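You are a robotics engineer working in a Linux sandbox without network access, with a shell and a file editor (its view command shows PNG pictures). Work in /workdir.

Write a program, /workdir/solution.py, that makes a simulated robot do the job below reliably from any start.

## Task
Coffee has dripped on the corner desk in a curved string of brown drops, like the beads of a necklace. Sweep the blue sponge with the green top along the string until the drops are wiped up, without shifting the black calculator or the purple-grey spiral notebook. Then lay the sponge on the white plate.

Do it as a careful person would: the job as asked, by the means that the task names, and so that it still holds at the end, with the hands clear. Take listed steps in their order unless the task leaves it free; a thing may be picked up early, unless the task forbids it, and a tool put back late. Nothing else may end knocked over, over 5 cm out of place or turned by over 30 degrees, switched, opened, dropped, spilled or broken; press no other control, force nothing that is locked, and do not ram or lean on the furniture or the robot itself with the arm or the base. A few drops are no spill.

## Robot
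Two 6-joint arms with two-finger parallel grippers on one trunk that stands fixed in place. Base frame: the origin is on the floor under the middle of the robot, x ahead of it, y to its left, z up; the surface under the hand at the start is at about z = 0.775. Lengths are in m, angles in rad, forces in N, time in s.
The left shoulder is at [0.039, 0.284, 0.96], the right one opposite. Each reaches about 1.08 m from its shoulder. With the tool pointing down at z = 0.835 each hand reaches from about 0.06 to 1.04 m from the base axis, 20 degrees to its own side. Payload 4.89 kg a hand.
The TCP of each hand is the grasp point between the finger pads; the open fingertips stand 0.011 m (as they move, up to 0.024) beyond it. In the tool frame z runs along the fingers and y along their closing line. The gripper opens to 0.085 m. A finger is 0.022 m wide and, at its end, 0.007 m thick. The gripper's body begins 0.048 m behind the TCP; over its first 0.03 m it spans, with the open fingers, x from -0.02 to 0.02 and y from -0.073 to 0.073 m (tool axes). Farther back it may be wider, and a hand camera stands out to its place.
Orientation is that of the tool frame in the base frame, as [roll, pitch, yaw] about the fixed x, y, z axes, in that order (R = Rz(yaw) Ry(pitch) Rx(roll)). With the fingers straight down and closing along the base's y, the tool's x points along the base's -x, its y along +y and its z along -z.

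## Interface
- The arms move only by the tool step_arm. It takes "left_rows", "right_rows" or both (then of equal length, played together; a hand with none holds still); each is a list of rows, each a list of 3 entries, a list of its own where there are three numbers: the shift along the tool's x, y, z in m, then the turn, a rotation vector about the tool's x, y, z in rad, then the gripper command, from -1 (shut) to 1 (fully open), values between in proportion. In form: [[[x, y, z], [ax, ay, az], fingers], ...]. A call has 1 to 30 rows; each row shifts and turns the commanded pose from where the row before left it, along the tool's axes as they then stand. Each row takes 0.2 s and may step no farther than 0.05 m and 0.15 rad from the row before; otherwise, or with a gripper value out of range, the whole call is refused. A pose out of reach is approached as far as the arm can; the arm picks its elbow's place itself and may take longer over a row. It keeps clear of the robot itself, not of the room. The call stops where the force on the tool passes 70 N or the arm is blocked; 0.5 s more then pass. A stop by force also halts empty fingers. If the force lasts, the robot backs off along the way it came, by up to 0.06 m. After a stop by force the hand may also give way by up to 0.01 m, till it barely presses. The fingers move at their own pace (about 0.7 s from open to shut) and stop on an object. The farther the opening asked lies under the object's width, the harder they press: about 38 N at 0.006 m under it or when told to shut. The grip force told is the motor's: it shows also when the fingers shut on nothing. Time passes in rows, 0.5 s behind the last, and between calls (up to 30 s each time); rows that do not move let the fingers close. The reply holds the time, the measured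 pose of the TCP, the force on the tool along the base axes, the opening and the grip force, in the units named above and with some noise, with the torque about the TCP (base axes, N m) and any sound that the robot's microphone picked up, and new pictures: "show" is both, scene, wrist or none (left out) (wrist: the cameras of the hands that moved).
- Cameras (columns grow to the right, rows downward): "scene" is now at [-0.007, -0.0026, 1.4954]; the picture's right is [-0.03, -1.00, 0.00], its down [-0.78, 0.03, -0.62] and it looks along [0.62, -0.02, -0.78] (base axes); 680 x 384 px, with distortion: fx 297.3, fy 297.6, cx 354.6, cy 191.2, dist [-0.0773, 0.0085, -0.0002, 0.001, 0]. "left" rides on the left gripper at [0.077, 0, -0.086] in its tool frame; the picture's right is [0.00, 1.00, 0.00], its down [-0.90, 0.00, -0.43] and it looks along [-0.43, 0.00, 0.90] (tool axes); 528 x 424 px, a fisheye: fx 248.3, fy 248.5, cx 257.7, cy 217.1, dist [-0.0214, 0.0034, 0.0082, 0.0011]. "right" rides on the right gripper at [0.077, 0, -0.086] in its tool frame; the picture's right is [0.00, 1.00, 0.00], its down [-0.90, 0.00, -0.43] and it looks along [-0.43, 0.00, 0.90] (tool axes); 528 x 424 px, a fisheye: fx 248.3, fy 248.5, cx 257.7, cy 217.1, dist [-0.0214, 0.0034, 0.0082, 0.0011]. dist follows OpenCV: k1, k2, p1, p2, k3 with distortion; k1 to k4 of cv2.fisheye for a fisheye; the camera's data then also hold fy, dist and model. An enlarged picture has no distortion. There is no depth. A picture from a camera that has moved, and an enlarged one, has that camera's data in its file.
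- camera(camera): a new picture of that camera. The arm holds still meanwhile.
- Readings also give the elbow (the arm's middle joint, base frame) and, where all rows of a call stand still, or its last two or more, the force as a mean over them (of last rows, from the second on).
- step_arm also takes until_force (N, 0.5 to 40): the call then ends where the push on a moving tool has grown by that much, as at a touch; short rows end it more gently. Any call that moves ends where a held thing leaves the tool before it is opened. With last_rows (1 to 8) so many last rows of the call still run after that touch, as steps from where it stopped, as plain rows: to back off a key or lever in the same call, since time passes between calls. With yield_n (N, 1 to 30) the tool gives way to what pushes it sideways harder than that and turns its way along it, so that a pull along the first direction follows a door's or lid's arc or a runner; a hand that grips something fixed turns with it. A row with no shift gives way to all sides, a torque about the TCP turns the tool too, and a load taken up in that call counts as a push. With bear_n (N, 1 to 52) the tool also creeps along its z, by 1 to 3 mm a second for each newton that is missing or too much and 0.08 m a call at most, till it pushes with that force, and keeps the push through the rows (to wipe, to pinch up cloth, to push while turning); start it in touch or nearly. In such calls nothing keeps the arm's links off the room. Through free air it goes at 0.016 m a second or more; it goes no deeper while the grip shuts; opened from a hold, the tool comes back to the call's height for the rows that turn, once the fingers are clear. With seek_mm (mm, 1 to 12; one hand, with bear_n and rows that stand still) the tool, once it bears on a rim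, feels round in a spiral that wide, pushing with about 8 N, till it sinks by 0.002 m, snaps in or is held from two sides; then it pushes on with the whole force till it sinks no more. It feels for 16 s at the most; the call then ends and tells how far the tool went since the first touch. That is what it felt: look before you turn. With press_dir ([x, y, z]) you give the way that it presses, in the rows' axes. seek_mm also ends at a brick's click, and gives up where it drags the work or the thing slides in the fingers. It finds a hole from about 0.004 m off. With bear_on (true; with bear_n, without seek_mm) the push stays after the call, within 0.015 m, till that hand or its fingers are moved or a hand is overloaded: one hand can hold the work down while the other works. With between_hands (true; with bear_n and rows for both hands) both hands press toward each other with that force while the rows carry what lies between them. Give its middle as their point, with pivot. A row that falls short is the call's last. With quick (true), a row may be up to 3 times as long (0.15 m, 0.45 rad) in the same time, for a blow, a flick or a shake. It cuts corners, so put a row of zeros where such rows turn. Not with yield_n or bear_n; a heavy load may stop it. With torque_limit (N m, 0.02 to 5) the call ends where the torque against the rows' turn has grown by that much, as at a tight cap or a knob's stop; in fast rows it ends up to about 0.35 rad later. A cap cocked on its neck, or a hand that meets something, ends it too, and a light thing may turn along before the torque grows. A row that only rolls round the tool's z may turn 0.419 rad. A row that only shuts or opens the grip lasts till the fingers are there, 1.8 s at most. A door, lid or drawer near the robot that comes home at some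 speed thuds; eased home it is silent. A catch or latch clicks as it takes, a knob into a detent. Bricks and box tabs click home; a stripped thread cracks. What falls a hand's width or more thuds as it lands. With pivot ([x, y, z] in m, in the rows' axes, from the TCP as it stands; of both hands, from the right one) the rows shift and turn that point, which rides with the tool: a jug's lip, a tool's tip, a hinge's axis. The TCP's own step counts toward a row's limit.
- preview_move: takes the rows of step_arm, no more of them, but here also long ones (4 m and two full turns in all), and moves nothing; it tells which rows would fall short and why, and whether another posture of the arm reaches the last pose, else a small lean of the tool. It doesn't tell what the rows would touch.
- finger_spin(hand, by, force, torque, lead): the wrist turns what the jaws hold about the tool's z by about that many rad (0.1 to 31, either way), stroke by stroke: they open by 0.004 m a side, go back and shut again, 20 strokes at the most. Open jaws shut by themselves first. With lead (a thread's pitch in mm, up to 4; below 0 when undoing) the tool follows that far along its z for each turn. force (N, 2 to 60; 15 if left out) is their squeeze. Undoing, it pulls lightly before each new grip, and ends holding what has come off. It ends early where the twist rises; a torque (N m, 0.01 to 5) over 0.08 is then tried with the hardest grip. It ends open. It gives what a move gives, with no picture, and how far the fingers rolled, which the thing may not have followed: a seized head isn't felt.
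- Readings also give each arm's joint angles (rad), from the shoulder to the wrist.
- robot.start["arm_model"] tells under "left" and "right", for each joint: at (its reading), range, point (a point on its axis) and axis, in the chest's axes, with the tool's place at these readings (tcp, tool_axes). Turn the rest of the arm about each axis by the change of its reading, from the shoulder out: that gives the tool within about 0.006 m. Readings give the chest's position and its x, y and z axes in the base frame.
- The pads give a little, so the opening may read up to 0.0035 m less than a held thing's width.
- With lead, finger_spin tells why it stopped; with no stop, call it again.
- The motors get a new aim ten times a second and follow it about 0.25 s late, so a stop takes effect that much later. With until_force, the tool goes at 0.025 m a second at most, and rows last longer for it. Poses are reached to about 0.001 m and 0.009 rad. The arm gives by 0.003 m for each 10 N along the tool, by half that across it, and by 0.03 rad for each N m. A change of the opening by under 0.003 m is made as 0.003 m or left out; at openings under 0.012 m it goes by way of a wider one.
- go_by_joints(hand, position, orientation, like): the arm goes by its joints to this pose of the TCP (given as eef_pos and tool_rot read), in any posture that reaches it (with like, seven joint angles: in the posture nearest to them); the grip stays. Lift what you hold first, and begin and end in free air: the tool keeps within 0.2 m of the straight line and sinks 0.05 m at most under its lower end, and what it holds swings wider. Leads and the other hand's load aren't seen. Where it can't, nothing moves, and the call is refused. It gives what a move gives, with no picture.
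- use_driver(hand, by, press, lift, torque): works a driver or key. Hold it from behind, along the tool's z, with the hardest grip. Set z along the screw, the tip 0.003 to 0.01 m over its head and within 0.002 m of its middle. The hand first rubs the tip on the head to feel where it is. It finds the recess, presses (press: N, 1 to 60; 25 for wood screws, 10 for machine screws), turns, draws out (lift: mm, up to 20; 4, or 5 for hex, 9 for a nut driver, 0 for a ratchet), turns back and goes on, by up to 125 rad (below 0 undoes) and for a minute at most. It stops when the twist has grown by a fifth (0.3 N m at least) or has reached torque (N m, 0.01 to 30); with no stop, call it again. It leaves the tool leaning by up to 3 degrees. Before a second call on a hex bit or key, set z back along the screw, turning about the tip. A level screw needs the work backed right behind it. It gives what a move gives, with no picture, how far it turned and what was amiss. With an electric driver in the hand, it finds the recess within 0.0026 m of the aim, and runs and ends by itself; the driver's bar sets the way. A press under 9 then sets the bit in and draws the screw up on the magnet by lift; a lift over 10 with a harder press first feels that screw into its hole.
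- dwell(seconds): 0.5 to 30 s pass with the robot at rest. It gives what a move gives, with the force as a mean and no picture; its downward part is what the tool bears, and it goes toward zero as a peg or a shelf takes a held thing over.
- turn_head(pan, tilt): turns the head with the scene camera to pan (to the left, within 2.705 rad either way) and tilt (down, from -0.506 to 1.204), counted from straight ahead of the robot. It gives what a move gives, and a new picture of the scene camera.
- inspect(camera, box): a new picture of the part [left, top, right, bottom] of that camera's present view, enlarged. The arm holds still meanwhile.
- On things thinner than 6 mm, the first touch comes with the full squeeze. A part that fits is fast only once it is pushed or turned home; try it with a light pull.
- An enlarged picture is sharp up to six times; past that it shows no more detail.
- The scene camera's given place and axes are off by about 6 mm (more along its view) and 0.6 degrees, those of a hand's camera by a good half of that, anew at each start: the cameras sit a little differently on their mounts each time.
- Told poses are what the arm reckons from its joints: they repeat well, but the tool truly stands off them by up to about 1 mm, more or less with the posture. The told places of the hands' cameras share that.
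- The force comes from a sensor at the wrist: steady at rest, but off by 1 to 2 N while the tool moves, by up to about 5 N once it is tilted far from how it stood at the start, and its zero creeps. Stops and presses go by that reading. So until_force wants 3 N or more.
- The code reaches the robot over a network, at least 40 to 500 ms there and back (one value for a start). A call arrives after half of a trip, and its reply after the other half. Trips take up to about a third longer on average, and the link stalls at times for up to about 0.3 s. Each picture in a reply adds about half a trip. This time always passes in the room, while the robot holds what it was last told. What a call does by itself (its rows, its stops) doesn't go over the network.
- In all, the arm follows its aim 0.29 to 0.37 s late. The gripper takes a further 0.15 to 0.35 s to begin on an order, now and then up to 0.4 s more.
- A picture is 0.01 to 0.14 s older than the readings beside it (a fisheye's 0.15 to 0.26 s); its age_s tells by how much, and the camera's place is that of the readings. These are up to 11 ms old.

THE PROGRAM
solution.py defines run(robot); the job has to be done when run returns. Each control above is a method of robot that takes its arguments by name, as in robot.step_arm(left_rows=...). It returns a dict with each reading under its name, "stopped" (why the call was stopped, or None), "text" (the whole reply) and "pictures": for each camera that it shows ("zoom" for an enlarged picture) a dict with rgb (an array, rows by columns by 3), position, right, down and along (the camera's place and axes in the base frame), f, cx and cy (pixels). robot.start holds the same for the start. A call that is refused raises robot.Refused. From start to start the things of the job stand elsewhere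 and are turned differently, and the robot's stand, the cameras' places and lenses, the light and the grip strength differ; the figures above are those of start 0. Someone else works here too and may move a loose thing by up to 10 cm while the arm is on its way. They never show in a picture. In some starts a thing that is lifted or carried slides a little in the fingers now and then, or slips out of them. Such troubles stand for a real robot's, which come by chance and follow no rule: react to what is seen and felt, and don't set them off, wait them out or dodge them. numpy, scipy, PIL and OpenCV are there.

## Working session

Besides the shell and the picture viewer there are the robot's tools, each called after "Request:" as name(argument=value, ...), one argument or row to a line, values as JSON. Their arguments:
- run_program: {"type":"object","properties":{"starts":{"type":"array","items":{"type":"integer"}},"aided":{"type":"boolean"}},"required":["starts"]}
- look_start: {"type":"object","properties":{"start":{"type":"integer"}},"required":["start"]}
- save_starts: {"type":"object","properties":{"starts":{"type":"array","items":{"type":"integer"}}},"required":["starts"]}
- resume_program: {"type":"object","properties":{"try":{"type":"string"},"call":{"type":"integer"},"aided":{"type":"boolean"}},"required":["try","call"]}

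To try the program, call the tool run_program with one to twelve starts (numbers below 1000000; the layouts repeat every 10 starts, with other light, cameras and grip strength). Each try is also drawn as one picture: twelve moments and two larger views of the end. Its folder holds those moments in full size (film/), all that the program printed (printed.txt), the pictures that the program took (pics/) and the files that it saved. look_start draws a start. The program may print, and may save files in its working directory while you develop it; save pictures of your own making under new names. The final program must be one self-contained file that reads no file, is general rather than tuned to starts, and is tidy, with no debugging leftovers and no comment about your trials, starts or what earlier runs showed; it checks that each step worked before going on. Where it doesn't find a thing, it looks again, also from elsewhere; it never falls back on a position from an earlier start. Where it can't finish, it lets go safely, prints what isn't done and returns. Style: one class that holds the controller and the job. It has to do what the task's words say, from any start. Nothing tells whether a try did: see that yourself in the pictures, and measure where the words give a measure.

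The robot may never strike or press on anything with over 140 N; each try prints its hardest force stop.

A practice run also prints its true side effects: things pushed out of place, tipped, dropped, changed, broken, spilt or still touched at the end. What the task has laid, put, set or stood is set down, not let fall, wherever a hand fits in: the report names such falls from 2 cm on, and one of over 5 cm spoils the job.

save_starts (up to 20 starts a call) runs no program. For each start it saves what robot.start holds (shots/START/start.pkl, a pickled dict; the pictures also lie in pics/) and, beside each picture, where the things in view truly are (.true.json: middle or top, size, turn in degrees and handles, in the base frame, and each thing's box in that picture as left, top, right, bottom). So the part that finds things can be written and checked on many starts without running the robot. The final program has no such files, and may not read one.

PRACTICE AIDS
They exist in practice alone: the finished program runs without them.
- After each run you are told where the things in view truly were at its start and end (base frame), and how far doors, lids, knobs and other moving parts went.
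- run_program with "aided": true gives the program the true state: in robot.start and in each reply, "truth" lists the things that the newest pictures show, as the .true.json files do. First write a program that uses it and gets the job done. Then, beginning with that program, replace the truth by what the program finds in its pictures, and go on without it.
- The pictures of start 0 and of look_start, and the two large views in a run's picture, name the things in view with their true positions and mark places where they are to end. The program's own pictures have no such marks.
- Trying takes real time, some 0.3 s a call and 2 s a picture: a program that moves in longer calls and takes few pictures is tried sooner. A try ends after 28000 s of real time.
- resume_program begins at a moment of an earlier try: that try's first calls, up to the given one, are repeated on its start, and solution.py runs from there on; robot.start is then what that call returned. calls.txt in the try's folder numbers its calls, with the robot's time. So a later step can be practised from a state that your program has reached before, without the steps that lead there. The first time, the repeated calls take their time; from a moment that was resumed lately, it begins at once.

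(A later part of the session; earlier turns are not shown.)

View /tmp/a.png

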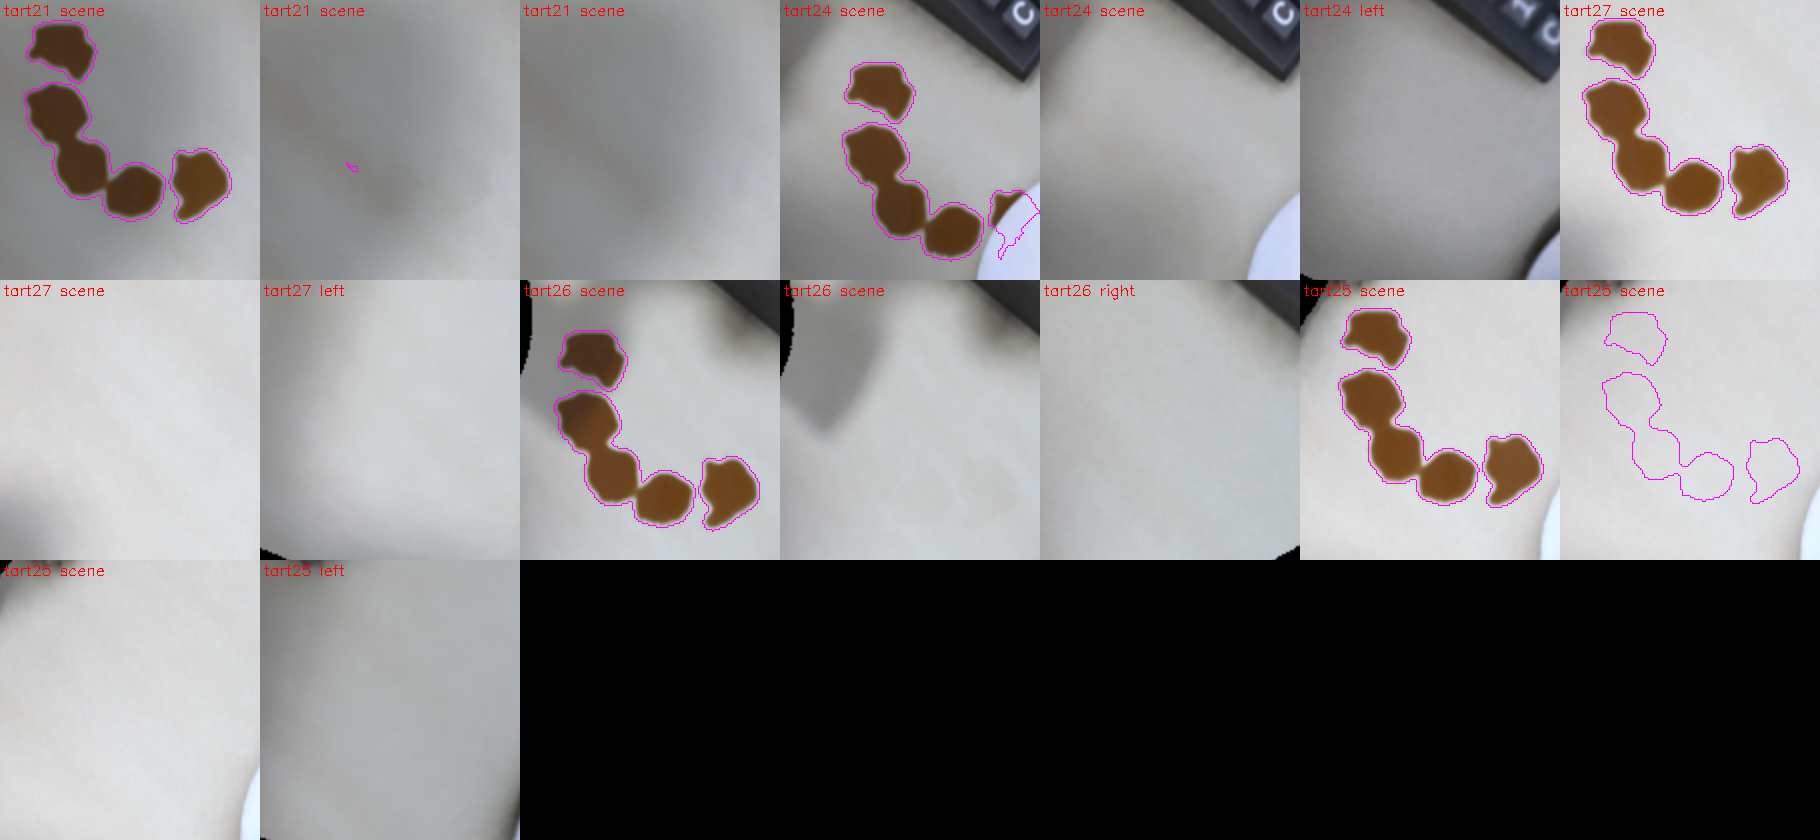

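```bash
cd /workdir/dev; ls; cat build.sh; wc -l job.py; sed -n 1,450p job.py
```

```text
base.py
build.sh
dirt.py
f1.py
faults.py
job.py
job_007.py
lib.py
logger.py
mont.py
rep.py
sol_007.py
st.py
t1.py
t10.py
t11.py
t12.py
t13.py
t14.py
t15.py
t2.py
t3.py
t4.py
t5.py
t6.py
t7.py
t8.py
t9.py
v1.py
#!/bin/bash
cd /workdir; cat dev/job.py $(for f in "$@"; do echo dev/$f.py; done) > solution.py; python -c "import ast;ast.parse(open('solution.py').read())"
848 job.py
"""Wipe a string of coffee drops off the desk with the sponge, then lay the sponge on the plate.

Pictures are read as top views on a grid that lies on the desk. The drops, flat and fixed, are the
marks by which the hand camera and the scene camera are calibrated. The desk is far away, so the
hand works leaning outward about its closing line, which keeps the sponge level between the fingers.
"""
import itertools

import cv2
import numpy as np
from scipy import ndimage, optimize
from scipy.cluster.vq import kmeans2
from scipy.spatial.distance import cdist
from scipy.spatial.transform import Rotation

DESK = 0.775                                # height of the desk top
DESK_TINT = np.array([1.1, 1.0, 0.79])      # its beige, the first guess for the white balance
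SPONGE_LENGTH, SPONGE_WIDTH, SPONGE_HEIGHT = 0.09, 0.06, 0.032
SPONGE_SEAM = 0.022                         # where the green layer begins, above the underside
PLATE_FLOOR, PLATE_RIM = 0.006, 0.019       # above the desk
NOTEBOOK_HEIGHT = 0.012
HAND_CAMERA = np.array([0.077, 0.0, -0.086])
FULL_OPENING, OPEN, SQUEEZED = 0.085, 0.08, 0.042
GRIP_HEIGHT = 0.031                         # TCP above the sponge's underside as the fingers shut
SAG = 0.008                                 # how much lower the shut fingers carry the sponge
CARRY_HEIGHT, CLEARING_HEIGHT = 0.034, 0.047
FOREARM_HEIGHT = 1.02                       # keeps the forearm above the back of the chair
WIPE_FORCE, SET_FORCE = 6.0, 3.0
SAFE_GAP = 0.007                            # the sponge and fingers never come closer to a thing
NUDGE = 0.012                               # how far the plate may be eased aside for a drop under its rim
PASSES = 3.5                                # over the whole string, so that not even a film stays
MOST_ROUNDS = 5
CELL, GRID = 0.0015, 720                    # the top views: cell size and cells a side
UP = np.array([0.0, 0.0, 1.0])


class Retry(Exception):
    """The sponge has to be let go and picked up afresh."""


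class Unfinished(Exception):
    """The job cannot be finished."""


class WipeJob:
    """The controller, the perception and the steps of the job."""

    def __init__(self, robot):
        self.robot = robot
        self.now = robot.start
        self.hand = "left"
        self.opening = {"left": FULL_OPENING, "right": FULL_OPENING}
        self.mount = {camera: np.zeros(6) for camera in ("scene", "left", "right")}
        self.tint = {camera: DESK_TINT for camera in self.mount}
        self.centre_grid((0.8, 0.0))
        self.stain = np.zeros((GRID, GRID), bool)       # where coffee has been seen
        self.dirt = self.stain                          # where it still is
        self.blocked = np.zeros((GRID, GRID), bool)     # things that must not be touched
        self.room = self.distance(self.blocked)
        self.plate = None                               # middle and radius
        self.home = None                                # where the sponge was first picked up
        self.yaw, self.tilt = 0.0, (0.0, 0.0)           # the hand's heading; its lean and cant
        self.hang = 0.0                                 # TCP above the held sponge's underside
        self.held = None                                # the held sponge: ahead, left, twist
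        self.rounds, self.passes = 0, 0.0

    # ---------------------------------------------------------------- the job

    def run(self):
        try:
            self.survey()
            for _ in range(8):
                try:
                    self.pick_up()
                    self.wipe()
                    self.lay_on_plate()
                    if self.confirm():
                        break
                except Retry as trouble:
                    print(f"Taking the sponge afresh: {trouble}.")
                    self.let_go()
            else:
                raise Unfinished("the sponge was not brought to rest on the plate")
            self.park(self.hand)
        except (Unfinished, self.robot.Refused) as trouble:
            print(f"Not done: {trouble}." + (" Coffee is left on the desk." if self.dirt.any() else ""))
            self.let_go()
            return
        print("Not done: some coffee could not be wiped up; the sponge is on the plate." if self.dirt.any()
              else "Done: the drops are wiped up and the sponge lies on the plate.")

    def survey(self):
        """Find the drops, choose the hand, calibrate the cameras and map the desk."""
        for hand in ("right", "left"):
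            self.park(hand)
        for pan, tilt in ((0.0, 0.7), (0.0, 0.9), (0.5, 0.7), (-0.5, 0.7)):
            self.now = self.robot.turn_head(pan=pan, tilt=tilt)
            self.overview = self.shoot("scene")
            drops = self.find_drops(self.top_view(self.overview))
            if drops.any():
                break
        else:
            raise Unfinished("no coffee drops were found")
        self.middle = self.cells[drops].mean(0)
        self.centre_grid(self.middle)
        wide, close = self.zoom(self.middle, 0.42), self.zoom(self.middle, 0.24)
        self.balance(close, wide)
        sponge = self.find_sponge(wide)
        self.hand = "left" if sponge is None or sponge[0][1] + self.middle[1] > -0.1 else "right"

        heading = self.heading(self.middle)
        self.lookout = self.view_pose(self.middle, heading, 0.28)
        self.fly(self.lookout)
        views = []
        for turn, height in ((0.75, 0.28), (-0.6, 0.28), (0.1, 0.2)):
            self.fly(self.view_pose(self.middle, heading + turn, height))
            views.append(self.shoot(self.hand))
        self.balance(*views)
        self.calibrate_hand(views)
        self.stain = sum(self.find_drops(self.top_view(view)).astype(int) for view in views) >= 2
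        if not self.stain.any():
            raise Unfinished("the hand camera did not see the drops")
        self.calibrate_scene(close)
        self.stain |= self.find_drops(self.top_view(close))
        self.dirt = self.stain.copy()
        self.plate = self.find_plate(wide)
        self.map_things(wide)
        self.map_things(close)

    def pick_up(self):
        """Take the sponge across its width, looking again before each move towards it."""
        sponge = self.search_sponge()
        for _ in range(6):
            place, axes = self.plan_grasp(*sponge)
            self.fly((place - 0.1 * axes[:, 2], axes))
            seen = self.find_sponge(self.shoot(self.hand))
            settled = seen is not None and self.same_pose(seen, sponge, 0.008, 0.15)
            sponge = seen or self.search_sponge()
            if settled:
                break
        else:
            raise Retry("the sponge does not stay in one place")
        middle, _, base = sponge
        place, axes = self.plan_grasp(*sponge)
        self.home = middle if self.home is None else self.home
        self.opening[self.hand] = OPEN
        self.move((place - 0.06 * axes[:, 2], axes))
        if not self.move((place, axes), step=0.006, until_force=6):
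            raise Retry("the fingers met something on the way down")
        self.hang = self.pose()[0][2] - base
        lying = self.gauge(base)
        if lying is None or abs(lying[0]) > 0.025 or abs(lying[1]) > 0.012:
            raise Retry("the sponge is not between the fingers")
        self.set_fingers(SQUEEZED)
        self.hang += SAG
        self.held = lying
        self.check_grip(base)

    def wipe(self):
        """Sweep along the string, look at the desk, and sweep again while coffee is left."""
        while self.dirt.any():
            self.inspect_desk()
            if not self.dirt.any() or self.rounds >= MOST_ROUNDS:
                return
            self.sweep()
            self.rounds += 1

    def sweep(self):
        """Press the sponge on the desk and run it along the whole string, there and back twice.

        Before each pass the grip and the desk are looked at again, and the pass ends short of
        whatever has come into its way.
        """
        path = self.plan_sweep()
        room = np.array([min(self.gaps(step[:2], step[2])) for step in path])
        here = int(np.argmax(room >= min(0.02, room.max())))
        self.carry(path[here, :2], path[here, 2])
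        self.watch_desk()
        if not self.is_clear(path[here]):
            return
        force = self.touch_down(DESK, WIPE_FORCE)
        for way in (-1, 1, -1, 1, -1):
            self.check_grip(DESK)
            self.watch_desk()
            leg = list(itertools.takewhile(self.is_clear, path[here::way]))
            if not leg:
                return
            place, axes = self.pose()
            poses = [self.hand_pose(step[:2], place[2], step[2]) for step in leg]
            if not self.move(*poses, step=0.012, bear_n=force, press_dir=(-axes[2]).tolist()):
                raise Retry("the sweep was stopped")
            here += way * (len(leg) - 1)
            self.yaw = path[here, 2]
            self.passes += len(leg) / len(path)

    def watch_desk(self):
        """Bring the map up to date wherever the arm leaves the desk in view; return the picture."""
        picture = self.zoom(self.middle, 0.24)
        self.plate = self.find_plate(picture) or self.plate
        self.map_things(picture)
        return picture

    def inspect_desk(self):
        """Hold the sponge out of the scene camera's way and see what is on the desk now."""
        yaw = self.heading(self.home) - 0.3 * self.side()
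        marks = self.outline(self.grow(self.stain, 0.01))
        pixels = self.project(self.overview, np.insert(marks, 2, DESK, axis=1))
        options = []
        for height, ahead in itertools.product((CARRY_HEIGHT, CLEARING_HEIGHT, 0.12), (0, -0.02, 0.03, -0.05, 0.06)):
            spot = self.home + (ahead, 0.0)
            pose = self.hand_pose(spot, DESK + self.hang + height, yaw)
            if self.reach(*pose) > 0:
                hidden = ndimage.map_coordinates(self.arm_mask(self.overview, *pose), pixels.T[::-1], order=0)
                options.append((round(hidden.mean(), 1), len(options), spot, height))
        _, _, spot, height = min(options, default=(0, 0, self.middle, 0.12))
        self.carry(spot, yaw, height)
        self.update_dirt(self.watch_desk(), 0.05)

    def lay_on_plate(self):
        """Set the sponge down in the middle of the plate, following the plate if it is moved."""
        self.locate_plate()
        for _ in range(4):
            middle = self.plate[0]
            yaw = self.heading(middle)
            self.carry(middle - self.turned(self.held[:2], yaw), yaw)
            self.locate_plate()
            if np.linalg.norm(self.plate[0] - middle) < 0.012:
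                break
        self.touch_down(DESK + PLATE_FLOOR, SET_FORCE)
        self.release()

    def confirm(self):
        """Look from above: the sponge must lie well inside the plate and the desk must be clean."""
        self.fly(self.lookout)
        self.update_dirt(self.shoot(self.hand), 0.25)
        self.locate_plate()
        sponge = self.search_sponge()
        on_plate = np.linalg.norm(sponge[0] - self.plate[0]) < 0.4 * self.plate[1]
        return on_plate and (not self.dirt.any() or self.rounds >= MOST_ROUNDS)

    # ---------------------------------------------------------------- handling the sponge

    def carry(self, spot, yaw, height=CARRY_HEIGHT):
        """Bring the sponge over a spot, no higher than the things on the way need."""
        place = self.pose()[0]
        shares = np.linspace(0, 1, 20)
        way = [(place[:2] + s * (spot - place[:2]), self.yaw + s * (yaw - self.yaw)) for s in shares]
        if min(self.gaps(*step)[0] for step in way[2:]) < 0:
            height = max(height, CLEARING_HEIGHT)
        z = DESK + self.hang + height
        arrived = self.move(self.hand_pose(place[:2], max(z, place[2]), self.yaw), self.hand_pose(spot, z, yaw),
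                            step=0.025)
        if not arrived:
            raise Retry("the carry was stopped")
        self.yaw = yaw
        self.check_grip(self.pose()[0][2] - self.hang)

    def touch_down(self, surface, force):
        """Lower the sponge until it bears on the surface; return the sensor reading for that force."""
        place, axes = self.pose()
        unloaded = self.now[self.hand + "_ft_force"][2]
        self.move((np.append(place[:2], surface + self.hang), axes), step=0.005, until_force=4)
        reading = float(np.clip(force + unloaded, 1.5, 12.0))
        for _ in range(3):
            self.rest(6, bear_n=reading, press_dir=(-axes[2]).tolist())
            if self.now[self.hand + "_ft_force"][2] - unloaded > 0.4 * force:
                return reading
        raise Retry("the sponge found nothing to rest on")

    def check_grip(self, underside):
        """Measure where the sponge sits in the fingers, and insist on a sound hold."""
        held = self.gauge(underside)
        if held is None or self.now[self.hand + "_grasp_force"] < 1.5:
            raise Retry("the sponge is out of the fingers")
        self.held = held
        if np.any(np.abs(held) > (0.025, 0.012, 0.45)):
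            raise Retry("the sponge has slid in the fingers")
        if underside == DESK and not 0.025 < self.pose()[0][2] - DESK < self.hang + 0.005:
            raise Retry("the sponge sits too high or too low in the fingers")

    def release(self):
        """Open the fingers and draw them straight back."""
        self.set_fingers(OPEN)
        self.held = None
        place, axes = self.pose()
        if place[2] < DESK + 0.12:
            self.move((place - 0.1 * axes[:, 2], axes), step=0.02)

    def let_go(self):
        """Set the sponge down if it is still held, on the plate's floor or clear of all things."""
        if self.held is not None and self.now[self.hand + "_grasp_force"] >= 1.5:
            place, axes = self.pose()
            if place[2] - self.hang > DESK + 0.015:
                spots = [place[:2], self.home, *self.stations()]
                free = [spot for spot in spots if min(self.gaps(spot, self.yaw)) > 0.02]
                if self.plate and np.linalg.norm(place[:2] - self.plate[0]) < 0.03:
                    free = spots
                self.move((np.append((free or spots)[0], place[2]), axes), step=0.025)
            place = self.pose()[0]
            self.move((np.append(place[:2], min(place[2], DESK + GRIP_HEIGHT)), axes), step=0.005, until_force=4)
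        self.release()

    # ---------------------------------------------------------------- planning

    def plan_grasp(self, middle, direction, base):
        """Choose the plainest grasp that is within reach, has room for the fingers and suits the sweep."""
        heading = self.heading(middle)
        along = heading + (direction - heading + np.pi / 2) % np.pi - np.pi / 2
        drops = self.cells[self.stain]
        far_end = np.append(drops[drops[:, 0].argmax()] - (0.02, 0.0), DESK + GRIP_HEIGHT)
        pads = np.array(list(itertools.product((-0.02, 0.0, 0.012), (-0.052, -0.04, 0.04, 0.052))))
        options = []
        for lean, cant, twist, shift in itertools.product((0.3, 0.4, 0.5), (0, -0.08, 0.08, -0.15, 0.15, -0.22, 0.22),
                                                          (0, -0.15, 0.15, -0.27, 0.27), (0, -0.012, 0.012)):
            yaw = along + twist
            axes = self.frame(yaw, lean, cant)
            spot = middle + self.turned((shift, 0.0), along) - 0.012 * axes[:2, 2]
            place = np.append(spot, base + GRIP_HEIGHT + 0.02 * abs(cant))
            if min(self.reach(p, axes) for p in (place, place - 0.1 * axes[:, 2], place + 0.04 * UP)) > 0:
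                crowding = max(0.0, 0.006 - self.sample(self.room, spot + self.turned(pads, yaw)).min())
                stretch = max(0.0, -self.reach(far_end, self.frame(self.heading(far_end[:2]), lean, cant)))
                cost = 5 * lean + 10 * abs(cant) + 9 * abs(twist) + 60 * abs(shift)
                cost += 150 * (min(crowding, 0.012) + min(stretch, 0.02))
                options.append((cost, len(options), yaw, (lean, cant), place, axes))
        if not options:
            raise Unfinished("the sponge is out of reach")
        _, _, self.yaw, self.tilt, place, axes = min(options)
        return place, axes

    def stations(self):
        """Evenly spaced points along the string, starting at the end away from the plate."""
        points = self.cells[self.stain]
        count = max(2, round(len(points) * CELL ** 2 / 0.0012))
        beads = [points[np.linalg.norm(points - points.mean(0), axis=1).argmax()]]
        while len(beads) < count:
            beads.append(points[cdist(points, beads).min(1).argmax()])
        beads = kmeans2(points, np.array(beads), minit="matrix")[0]
        apart = cdist(beads, beads)
        chains = [[first] for first in range(count)]
        for chain in chains:
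            while len(chain) < count:
                chain.append(min(set(range(count)) - set(chain), key=apart[chain[-1]].__getitem__))
        line = beads[min(chains, key=lambda chain: apart[chain[:-1], chain[1:]].sum())]
        if self.plate and np.diff(np.linalg.norm(line[[0, -1]] - self.plate[0], axis=1))[0] > 0:
            line = line[::-1]
        for end, inner in ((0, 1), (-1, -2)):
            line[end] += 0.01 * (line[end] - line[inner]) / np.linalg.norm(line[end] - line[inner])
        run = np.r_[0, np.cumsum(np.linalg.norm(np.diff(line, axis=0), axis=1))]
        even = np.linspace(0, run[-1], int(run[-1] / 0.008) + 2)
        return np.column_stack([np.interp(even, run, line[:, k]) for k in (0, 1)])

    def plan_sweep(self):
        """The smoothest run of (x, y, yaw) that covers the dirt and keeps off the things around it."""
        stations = self.stations()
        dirt = self.outline(self.dirt)
        nearest = cdist(dirt, stations).argmin(1)
        steps = np.arange(-10, 11)
        shifts = 0.004 * np.stack(np.meshgrid(steps, steps, indexing="ij"), -1)
        yaws = self.heading(self.middle) + 0.14 * steps
        jump = 0.5 * (steps[:, None] - steps) ** 2
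        totals, best = [], np.zeros((len(steps),) * 3)
        for n, station in enumerate(stations):
            cost = np.array([self.sweep_cost(station + shifts, yaw, dirt[nearest == n]) for yaw in yaws])
            cost += (shifts ** 2).sum(-1) / 0.02 ** 2 + 0.004 * steps[:, None, None] ** 2
            totals.append(best + cost)
            best = totals[-1]
            for _ in range(3):
                best = np.moveaxis((best[..., None, :] + jump).min(-1), -1, 0)
        path, onward = [], 0.0
        for station, total in zip(stations[::-1], totals[::-1]):
            a, i, j = np.unravel_index(np.argmin(total + onward), total.shape)
            path.append((*(station + shifts[i, j]), yaws[a]))
            onward = jump[a][:, None, None] + jump[i][:, None] + jump[j]
        path = ndimage.convolve1d(np.array(path[::-1]), [0.25, 0.5, 0.25], axis=0, mode="nearest")
        runs, count = ndimage.label([self.is_clear(step) for step in path])
        if count == 0:
            raise Unfinished("there is no room for the sponge on the drops")
        return path[runs == 1 + np.bincount(runs)[1:].argmax()]

    def sweep_cost(self, spots, yaw, dirt):
        """How ill the hand at these spots covers the dirt, spares the things and suits the arm."""
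        gap, plate_gap = self.gaps(spots, yaw)
        reach = self.reach(*self.hand_pose(spots, DESK + self.hang, yaw))
        cost = 1e4 * ((gap < SAFE_GAP) | (plate_gap < -NUDGE) | (reach < 0))
        cost += (np.maximum(0.02 - gap, 0) / 0.003) ** 2 + (np.maximum(0.008 - plate_gap, 0) / 0.004) ** 2
        cost += (np.maximum(0.015 - reach, 0) / 0.008) ** 2
        if len(dirt):
            local = self.turned(self.turned(dirt - spots[..., None, :], -yaw) - self.held[:2], -self.held[2])
            waist = 0.005 * np.exp(-(local[..., 0] / 0.025) ** 2)
            depth = np.minimum(SPONGE_LENGTH / 2 - np.abs(local[..., 0]), SPONGE_WIDTH / 2 - waist - np.abs(local[..., 1]))
            cost += (np.clip(0.008 + 0.002 * self.rounds - depth.min(-1), 0, 0.04) / 0.002) ** 2
        return cost

    def is_clear(self, step):
        gap, plate_gap = self.gaps(step[:2], step[2])
        return gap > SAFE_GAP - 0.002 and plate_gap > -NUDGE - 0.004

    def gaps(self, spots, yaw):
        """Distance of the sponge and fingers, with the hand at these spots, from the things and the plate."""
        corners = np.array([(1, 1), (1, -1), (-1, -1), (-1, 1)]) * (SPONGE_LENGTH / 2 + 0.001, SPONGE_WIDTH / 2)
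        rim = np.linspace(corners, np.roll(corners, 1, axis=0), 10, endpoint=False).reshape(-1, 2)
        fingers = list(itertools.product((-0.02, -0.005, 0.01), (-0.036, 0.0, 0.036)))
        shape = np.vstack([self.held[:2] + self.turned(rim, self.held[2]), fingers])
        points = np.asarray(spots)[..., None, :] + self.turned(shape, yaw)
        gap = self.sample(self.room, points).min(-1)
        if self.plate is None:
            return gap, np.ones_like(gap)
        return gap, np.linalg.norm(points - self.plate[0], axis=-1).min(-1) - self.plate[1]

    def view_pose(self, target, yaw, height):
        """The pose within reach whose camera looks most steeply at the target from that height."""
        for back, lean in itertools.product(np.arange(0.02, 0.4, 0.01), (0.0, 0.1, 0.2, 0.3, 0.5)):
            axes = self.frame(yaw, lean)
            place = np.append(target - self.turned((back, 0.0), yaw), DESK + height) - axes @ HAND_CAMERA
            if abs(np.arctan2(back, height) - lean - 0.15) < 0.2 and self.reach(place, axes) > 0.012:
                return place, axes
        raise Unfinished("the hand cannot get a view of the desk")

    # ---------------------------------------------------------------- finding things

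    def search_sponge(self):
        """Find the sponge in whichever view first shows all of its top."""
        def pictures():
            yield self.shoot(self.hand)
            yield self.zoom(self.middle, 0.42)
            self.fly(self.lookout)
            yield self.shoot(self.hand)
            self.park(self.hand)
            wide = self.zoom(self.middle, 0.5)
            self.fly(self.lookout)
            yield wide

        for picture in pictures():
            sponge = self.find_sponge(picture)
            if sponge:
                return sponge
        raise Unfinished("the sponge was not found")

    def find_sponge(self, picture):
        """Middle, direction and underside height of the green top that best fits the sponge; or None."""
        finds = []
        for base, possible in self.supports():
            top, under = (self.green(self.top_view(picture, base + height)) for height in (SPONGE_HEIGHT, SPONGE_SEAM))
            for blob in self.blobs(ndimage.binary_fill_holes(top & under), 0.003):
                middle, (length, width), angle = cv2.minAreaRect(self.cells[blob].astype(np.float32))
                if length < width:
                    length, width, angle = width, length, angle + 90
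                fill = blob.sum() * CELL ** 2 / (length * width)
                misfit = np.hypot(length - SPONGE_LENGTH, width - SPONGE_WIDTH)
                cell = tuple(np.argwhere(blob).mean(0).astype(int))
```

```bash
cd /workdir/dev; sed -n 450,900p job.py
```

```text
                cell = tuple(np.argwhere(blob).mean(0).astype(int))
                if misfit < 0.014 and fill > 0.85 and possible[cell]:
                    finds.append((misfit, (np.array(middle), np.radians(angle), base[cell])))
        return min(finds, key=lambda find: find[0])[1] if finds else None

    def supports(self):
        """The ways the sponge can lie, each as a map of its underside's height and one of where it can lie so."""
        beyond_rim = np.ones((GRID, GRID))
        if self.plate:
            beyond_rim = np.linalg.norm(self.cells - self.plate[0], axis=-1) - self.plate[1]
        yield np.full((GRID, GRID), DESK), beyond_rim > 0.02
        if self.plate:
            yield np.full((GRID, GRID), DESK + PLATE_FLOOR), beyond_rim < -0.05
            for slope, inner, outer in ((0.2, -0.065, 0.005), (-0.25, 0.01, 0.05), (-0.45, -0.005, 0.04)):
                height = DESK + PLATE_RIM + slope * np.clip(beyond_rim, -0.1, 0.1)
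                yield height, (inner < beyond_rim) & (beyond_rim < outer)

    def gauge(self, underside):
        """The sponge's middle (ahead of the TCP, to its left) and twist, or None.

        They are read from the seam between green and blue on the end that faces the hand camera.
        """
        view = self.top_view(self.shoot(self.hand), underside + SPONGE_SEAM)
        local = self.turned(self.cells - self.pose()[0][:2], -self.yaw)
        near = (np.abs(local[..., 0] + 0.04) < 0.045) & (np.abs(local[..., 1]) < 0.06)
        green = self.green(view)
        seams = self.blobs(self.grow(self.blue(view), 0.0025) & self.grow(green, 0.0025) & near, 8e-5)
        if not seams or not green[np.linalg.norm(local, axis=-1) < 0.02].any():
            return None
        seam = local[seams[0]]
        across = np.linalg.eigh(np.cov(seam.T))[1][:, 1]
        twist = np.arctan(-across[0] / across[1])
        ahead, left = self.turned(seam, -twist).T
        middle = (np.median(ahead) + SPONGE_LENGTH / 2, np.percentile(left, (2, 98)).mean())
        return np.append(self.turned(middle, twist), twist)

    def find_drops(self, view):
        """The largest group of small brown patches that lie amid pale desk."""
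        red, green, _ = np.moveaxis(view, -1, 0)
        brown = self.brown(view)
        drops = np.zeros_like(brown)
        for blob in self.blobs(ndimage.binary_fill_holes(brown), 1e-4):
            ring = self.grow(blob, 0.012) & ~self.grow(blob, 0.006) & ~brown
            pale = (green > 1.6 * np.nanmedian(green[blob])) & (green > 0.86 * red)
            if blob.sum() * CELL ** 2 < 0.02 and ring.any() and pale[ring].mean() > 0.7:
                drops |= blob
        return max((group & drops for group in self.blobs(self.grow(drops, 0.035), 0)), key=np.sum, default=drops)

    def update_dirt(self, picture, faintest):
        """Mark what is browner than the desk around it, wherever the picture shows the string."""
        view = self.top_view(picture)
        zone = self.grow(self.stain, 0.006)
        seen = np.isfinite(view[..., 0]) & (self.room > 0.004) & ~self.grow(self.green(view) | self.blue(view), 0.006)
        if self.plate:
            rim = self.recast(picture, self.cells, height=DESK + PLATE_RIM)
            seen &= np.linalg.norm(rim - self.plate[0], axis=-1) > self.plate[1] + 0.003
        tint = np.log((view[..., 0] + 5) / (view[..., 2] + 5))
        brown = self.brown(view) & seen
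        excess = self.average(tint, seen, 0.002) - self.average(tint, seen & ~zone & ~self.grow(brown, 0.005), 0.012)
        found = (seen & zone & (excess > faintest)) | (brown & self.grow(self.stain, 0.025))
        found = self.without_specks(found, 2e-5)
        self.stain |= found & brown
        self.dirt = (found | self.stain) if self.passes < PASSES else found

    def locate_plate(self):
        """Find the plate anew: near its last place, anywhere on the desk, then from the hand."""
        near = self.plate[0] if self.plate else self.middle
        for look in (lambda: self.zoom(near, 0.22), lambda: self.zoom(self.middle, 0.5), lambda: self.shoot(self.hand)):
            plate = self.find_plate(look())
            if plate:
                self.plate = plate
                return
        raise Retry("the plate is not in sight")

    def find_plate(self, picture):
        """Middle and radius of the best white disc, of which a third of the rim must show; or None."""
        view = self.top_view(picture, DESK + PLATE_RIM)
        view = view / self.desk_colour(view)
        white = (view[..., 1] > 0.6) & (np.abs(view[..., 2] / view[..., 1] - 1.27) < 0.2) & (view[..., 0] < 1.1 * view[..., 1])
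        level = ndimage.gaussian_filter(np.log(view[..., 2] + 0.05), 1.0)
        slope = np.nan_to_num(np.stack(np.gradient(level), -1))
        steep = np.linalg.norm(slope, axis=-1)
        edge = (steep > 0.025) & (steep >= 0.85 * ndimage.maximum_filter(steep, 3))
        points, inward = self.cells[edge], slope[edge] / steep[edge][:, None]
        keep = self.sample(white.astype(float), points + 0.006 * inward) > 0.5
        points, inward = points[keep], inward[keep]
        circles = []
        for radius in np.arange(0.075, 0.13, 0.005):
            index = (points + radius * inward - self.origin) / CELL
            votes = ndimage.gaussian_filter(np.histogram2d(*index.T, bins=GRID // 2, range=[(0, GRID)] * 2)[0], 1.5)
            peak = np.unravel_index(votes.argmax(), votes.shape)
            circles.append((votes.max(), *(self.origin + CELL * (2 * np.array(peak) + 1)), radius))
        circle = np.array(max(circles)[1:])
        for band in (0.008, 0.004, 0.0025):
            spokes = circle[:2] - points
            lengths = np.linalg.norm(spokes, axis=1)
            on = (np.abs(lengths - circle[2]) < band) & ((spokes * inward).sum(1) > 0.95 * lengths)
            if len(np.unique(np.floor(np.arctan2(*spokes[on].T) * 36 / np.pi))) < 24:
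                return None
            circle = optimize.least_squares(lambda c: np.linalg.norm(points[on] - c[:2], axis=1) - c[2], circle).x
        return circle[:2], circle[2]

    def map_things(self, picture):
        """Note what is too dark or too purple to be desk, where the picture shows it."""
        view = self.top_view(picture)
        desk = self.desk_colour(view)
        shade, cover = view / desk, self.top_view(picture, DESK + NOTEBOOK_HEIGHT) / desk
        dark = (shade[..., 1] < 0.4) & ~self.grow(self.brown(view), 0.003)
        purple = [(c[..., 2] > 1.11 * c[..., 1]) & (c[..., 0] > 1.01 * c[..., 1]) & (c[..., 1] < 1.0)
                  for c in (shade, cover)]
        things = dark | ndimage.binary_opening(purple[0] | purple[1], iterations=2)
        sponge = self.grow(ndimage.binary_opening(self.green(view) | self.blue(view), iterations=3), 0.008)
        things &= ~sponge & ~self.grow(self.stain & (shade[..., 0] > 1.1 * shade[..., 2]), 0.003)
        seen = np.isfinite(shade[..., 0] + cover[..., 0])
        self.blocked = self.without_specks(np.where(seen, things, self.blocked), 2e-4)
        self.room = self.distance(self.blocked)

    def desk_colour(self, view):
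        red, green, blue = np.moveaxis(view, -1, 0)
        grey = (np.abs(red / green - 1) < 0.2) & (np.abs(blue / green - 0.95) < 0.2)
        samples = view[grey & (np.linalg.norm(self.cells - self.middle, axis=-1) < 0.25)]
        return np.median(samples, axis=0) if len(samples) else np.full(3, 180.0)

    @staticmethod
    def brown(view):
        return (view[..., 2] < 0.68 * view[..., 0]) & (view[..., 1] < 0.87 * view[..., 0]) & (view[..., 0] > 27)

    @staticmethod
    def green(view):
        return (view[..., 0] < 0.84 * view[..., 1] - 1) & (view[..., 2] < 1.15 * view[..., 1])

    @staticmethod
    def blue(view):
        return (view[..., 0] < 0.86 * view[..., 1] - 1) & (view[..., 2] >= 1.15 * view[..., 1])

    @staticmethod
    def same_pose(one, other, shift, turn):
        return np.linalg.norm(one[0] - other[0]) < shift and abs(np.sin(one[1] - other[1])) < turn

    # ---------------------------------------------------------------- cameras

    def shoot(self, camera):
        return self.develop(self.robot.camera(camera=camera)["pictures"][camera], camera)

    def zoom(self, middle, half):
        """An enlarged scene picture of a square of the desk."""
        square = [(*(middle + half * np.array(corner)), DESK) for corner in itertools.product((-1, 1), repeat=2)]
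        pixels = np.clip(self.project(self.overview, np.array(square)), 0, self.overview["rgb"].shape[1::-1])
        box = [int(edge) for edge in (*pixels.min(0), *pixels.max(0))]
        return self.develop(self.robot.inspect(camera="scene", box=box)["pictures"]["zoom"], "scene")

    def develop(self, picture, camera):
        """Smooth and white-balance a picture, and blank out the working arm where the scene camera sees it."""
        picture = dict(picture, camera=camera)
        smooth = cv2.GaussianBlur(picture["rgb"].astype(np.float32), (0, 0), 0.7) + 0.5
        picture["rgb"] = (smooth / self.tint[camera]).astype(np.float32)
        if camera == "scene":
            picture["rgb"][self.arm_mask(picture, *self.pose()) > 0] = np.nan
        return picture

    def balance(self, *pictures):
        """Set the white balance of one camera, and of these pictures from it, so that the desk is grey."""
        desk = np.mean([self.desk_colour(self.top_view(picture)) for picture in pictures], axis=0)
        camera = pictures[0]["camera"]
        self.tint[camera] = self.tint[camera] * desk / desk[1]
        for picture in pictures:
            picture["rgb"] /= desk / desk[1]

    def arm_mask(self, picture, place, axes):
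        """The pixels that the working arm, its hand and a held sponge may cover at this pose."""
        arm = self.links(place, axes)
        x, y, z = axes.T
        knuckles, lens = place - 0.07 * z, place + axes @ HAND_CAMERA
        rods = [(arm["shoulder"], arm["upper_end"], 0.07), (arm["upper_end"], arm["elbow"], 0.08),
                (arm["elbow"], arm["fore_end"], 0.058), (arm["fore_end"], arm["knee"], 0.075),
                (arm["knee"], arm["wrist"], 0.072), (arm["wrist"], knuckles, 0.052), (knuckles, place, 0.04),
                (knuckles - 0.045 * y, knuckles + 0.045 * y, 0.038), (lens, lens - 0.06 * (x + z), 0.026)]
        if self.held is not None:
            middle = place + np.append(self.turned(self.held[:2], np.arctan2(-y[0], y[1])), 0.016 - self.hang)
            ahead = np.cross(y, UP)
            rods.append((middle - 0.025 * ahead, middle + 0.025 * ahead, 0.044))
        mask = np.zeros(picture["rgb"].shape[:2], np.uint8)
        eye, view_axes = self.eye(picture)
        for start, end, radius in rods:
            balls = np.linspace(start, end, 16)
            for ball, pixel in zip(balls, self.project(picture, balls)):
                depth = (ball - eye) @ view_axes[:, 2]
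                if depth > 0.2:
                    cv2.circle(mask, (int(pixel[0]), int(pixel[1])), int(picture["f"] * radius / depth), 1, -1)
        return mask

    def eye(self, picture, mount=None):
        """Place and axes of the camera, corrected for how it sits on its mount."""
        mount = self.mount[picture["camera"]] if mount is None else mount
        axes = np.column_stack([picture[name] for name in ("right", "down", "along")])
        return picture["position"] + axes @ mount[:3], axes @ Rotation.from_rotvec(mount[3:]).as_matrix()

    def project(self, picture, points):
        place, axes = self.eye(picture)
        x, y, z = np.moveaxis((points - place) @ axes, -1, 0)
        k = picture.get("dist")
        if picture.get("model") == "fisheye":
            radius = np.hypot(x, y) + 1e-9
            angle = np.arctan2(radius, z)
            scale = angle * np.polyval([k[3], k[2], k[1], k[0], 1], angle ** 2) / radius
            x, y = x * scale, y * scale
        else:
            x, y = x / np.maximum(z, 1e-3), y / np.maximum(z, 1e-3)
            if k is not None:
                r2 = np.minimum(x * x + y * y, 3.0)
                scale = np.polyval([k[4], k[1], k[0], 1], r2)
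                x, y = (x * scale + 2 * k[2] * x * y + k[3] * (r2 + 2 * x * x),
                        y * scale + 2 * k[3] * x * y + k[2] * (r2 + 2 * y * y))
        return np.stack([picture["cx"] + picture["f"] * x, picture["cy"] + picture.get("fy", picture["f"]) * y], -1)

    def top_view(self, picture, height=DESK):
        """The picture redrawn on the grid at this height; NaN where it shows nothing."""
        pixels = self.project(picture, np.insert(self.cells, 2, height, axis=-1)).astype(np.float32)
        return cv2.remap(picture["rgb"], pixels, None, cv2.INTER_LINEAR, borderValue=(np.nan,) * 3)

    def recast(self, picture, points, mount=None, new_mount=None, height=DESK):
        """Where the rays through these desk points end with another mount error or at another height."""
        (place, axes), (new_place, new_axes) = self.eye(picture, mount), self.eye(picture, new_mount)
        rays = (np.insert(points, 2, DESK, axis=-1) - place) @ axes @ new_axes.T
        return new_place[:2] + rays[..., :2] * (height - new_place[2]) / rays[..., 2:]

    def calibrate_hand(self, pictures):
        """Fit the hand camera's mount error so that all its views put the drops in the same place."""
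        spread = np.repeat([0.004, 0.007], 3)
        masks = [self.find_drops(self.top_view(picture)) for picture in pictures]
        views = [(p, self.outline(m)[::2], self.distance(m)) for p, m in zip(pictures, masks) if m.any()]

        def misfit(guess):
            misses = []
            for (one, edge, _), (other, _, field) in itertools.permutations(views, 2):
                true_edge = self.recast(one, edge, new_mount=guess * spread)
                misses.append(0.2 * self.miss(field, self.recast(other, true_edge, mount=guess * spread)))
            return np.concatenate([*misses, guess])

        self.mount[self.hand] = optimize.least_squares(misfit, np.zeros(6)).x * spread

    def calibrate_scene(self, picture):
        """Fit the scene camera's mount error so that it puts the drops where the hand camera does."""
        spread = np.repeat([0.007, 0.012], 3)
        drops = self.find_drops(self.top_view(picture))
        if not drops.any():
            raise Unfinished("the scene camera lost sight of the drops")
        edge, field = self.outline(drops), self.distance(self.stain)
        goal = edge.mean(0) + self.cells[self.stain].mean(0) - self.cells[drops].mean(0)

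        def rough(guess):
            return np.r_[1000 * (self.recast(picture, edge, new_mount=guess * spread).mean(0) - goal), guess]

        def fine(guess):
            return np.r_[0.3 * self.miss(field, self.recast(picture, edge, new_mount=guess * spread)), guess]

        self.mount["scene"] = optimize.least_squares(fine, optimize.least_squares(rough, np.zeros(6)).x).x * spread

    def miss(self, field, edge):
        """How far outline cells lie off the outline of a distance field, in mm, with outliers damped."""
        return np.arcsinh(1000 * (self.sample(field, edge) + CELL / 2))

    # ---------------------------------------------------------------- the grid

    def centre_grid(self, middle):
        self.origin = np.asarray(middle) - CELL * GRID / 2
        self.cells = self.origin + CELL * np.moveaxis(np.indices((GRID, GRID)), 0, -1)

    def sample(self, layer, points):
        return ndimage.map_coordinates(layer, np.moveaxis((points - self.origin) / CELL, -1, 0), order=1, mode="nearest")

    def outline(self, mask):
        contours, _ = cv2.findContours(mask.astype(np.uint8), cv2.RETR_EXTERNAL, cv2.CHAIN_APPROX_NONE)
        return self.origin + CELL * np.vstack(contours)[:, 0, ::-1]

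    @staticmethod
    def distance(mask):
        """Distance from the mask's edge, negative inside."""
        outside, inside = (np.minimum(cv2.distanceTransform(m.astype(np.uint8), cv2.DIST_L2, 0), GRID)
                           for m in (~mask, mask))
        return CELL * np.where(mask, 0.5 - inside, outside - 0.5).astype(float)

    @staticmethod
    def grow(mask, by):
        return cv2.distanceTransform((~mask).astype(np.uint8), cv2.DIST_L2, 5) <= by / CELL

    @staticmethod
    def blobs(mask, least_area):
        """The connected parts of a mask, largest first."""
        _, labels, stats, _ = cv2.connectedComponentsWithStats(mask.astype(np.uint8))
        areas = stats[:, cv2.CC_STAT_AREA] * CELL ** 2
        return [labels == n for n in 1 + np.argsort(-areas[1:]) if areas[n] >= least_area]

    def without_specks(self, mask, least_area):
        return np.any([np.zeros_like(mask), *self.blobs(mask, least_area)], axis=0)

    @staticmethod
    def average(layer, where, width):
        """Local mean of a layer, taken over the given cells alone."""
        total, weight = (cv2.GaussianBlur(part.astype(float), (0, 0), width / CELL)
                         for part in (np.where(where, layer, 0), where))
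        return np.where(weight > 1e-4, total / np.maximum(weight, 1e-4), np.nan)

    # ---------------------------------------------------------------- the arms

    def side(self, hand=None):
        return 1 if (hand or self.hand) == "left" else -1

    def pose(self, hand=None):
        hand = hand or self.hand
        return np.array(self.now[hand + "_eef_pos"]), Rotation.from_euler("xyz", self.now[hand + "_tool_rot"]).as_matrix()

    @staticmethod
    def frame(yaw, lean=0.0, cant=0.0):
        """Tool axes: fingers down, leaning towards the heading yaw and canted to its left."""
        return Rotation.from_euler("yxz", [np.pi - lean, cant, yaw]).as_matrix()

    @staticmethod
    def turned(points, angle):
        cos, sin = np.cos(angle), np.sin(angle)
        return np.asarray(points) @ [[cos, sin], [-sin, cos]]

    def hand_pose(self, spot, z, yaw):
        """A pose with the tilt that the sponge was gripped at."""
        return np.insert(spot, 2, z, axis=-1), self.frame(yaw, *self.tilt)

    def heading(self, spot):
        """Direction from the arm's base to a spot."""
        x, y = spot - self.robot.start["arm_model"][self.hand]["point"][0][:2]
        return np.arctan2(y, x)

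    def links(self, place, axes):
        """Where the working arm's joints are for tool poses, and the length it has to spare."""
        model = self.robot.start["arm_model"][self.hand]
        point, axis = np.array(model["point"]), np.array(model["axis"])
        upper, fore, link = (np.linalg.norm(np.cross(point[end] - point[start], axis[end]))
                             for start, end in ((1, 3), (3, 4), (5, 6)))
        tool = abs((model["tcp"] - point[5]) @ axis[6])
        offset = (model["tcp"] - point[0]) @ axis[1]
        base = point[0] + self.now["chest position"]
        wrist = place - tool * axes[:, 2]
        x, y, _ = np.moveaxis(wrist - base, -1, 0)
        swing = np.arctan2(y, x) - np.arcsin(np.clip(offset / np.hypot(x, y), -1, 1))
        normal = np.stack([-np.sin(swing), np.cos(swing), np.zeros_like(swing)], -1)
        ahead = np.cross(axes[:, 2], normal)
        knee = wrist - link * ahead / np.linalg.norm(ahead, axis=-1, keepdims=True)
        span = knee - base - offset * normal
        length = np.linalg.norm(span, axis=-1, keepdims=True)
        along = np.minimum((length ** 2 + upper ** 2 - fore ** 2) / (2 * length), upper)
        elbow = base + (along * span + np.sqrt(upper ** 2 - along ** 2) * np.cross(span, normal)) / length
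        return {"spare": upper + fore - length[..., 0], "shoulder": base + offset * normal, "elbow": elbow,
                "upper_end": elbow + offset * normal, "fore_end": base + span, "knee": knee, "wrist": wrist}

    def reach(self, place, axes):
        """Positive where the arm gets to the pose with its elbow bent and its forearm high enough."""
        arm = self.links(place, axes)
        return np.minimum(arm["spare"] - 0.012, (arm["elbow"] + arm["fore_end"])[..., 2] / 2 - FOREARM_HEIGHT)

    def move(self, *poses, hand=None, step=0.04, **options):
        """Go through the poses in straight lines; False if the arm was stopped."""
        hand = hand or self.hand
        place, axes = self.pose(hand)
        rows = []
        for goal, goal_axes in poses:
            turn = Rotation.from_matrix(axes.T @ goal_axes).as_rotvec()
            count = int(max(np.linalg.norm(goal - place) / step, np.linalg.norm(turn) / 0.12)) + 1
            for _ in range(count):
                rows.append([(axes.T @ (goal - place) / count).tolist(), (turn / count).tolist(),
                             2 * self.opening[hand] / FULL_OPENING - 1])
                axes = axes @ Rotation.from_rotvec(turn / count).as_matrix()
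            place = goal
        for first in range(0, len(rows), 30):
            self.now = self.robot.step_arm(**{hand + "_rows": rows[first:first + 30]}, **options)
            if self.now["stopped"]:
                return False
        return True

    def fly(self, *poses, hand=None):
        """A move through free air, which has to get there."""
        if not self.move(*poses, hand=hand):
            raise Unfinished(f"the arm was stopped in free air ({self.now['stopped']})")

    def rest(self, rows, **options):
        self.move(*[self.pose()] * rows, **options)

    def set_fingers(self, opening):
        self.opening[self.hand] = opening
        self.rest(5)

    def park(self, hand):
        """Raise a hand and draw it back beside the trunk, out of the scene camera's view."""
        place, axes = self.pose(hand)
        goal = np.array([0.4, 0.45 * self.side(hand), 1.12])
        risen = np.append(place[:2] + 0.1 * (goal - place)[:2], max(place[2], 1.07))
        self.fly((risen, axes), (goal, self.frame(0.0)), hand=hand)


def run(robot):
    WipeJob(robot).run()
```

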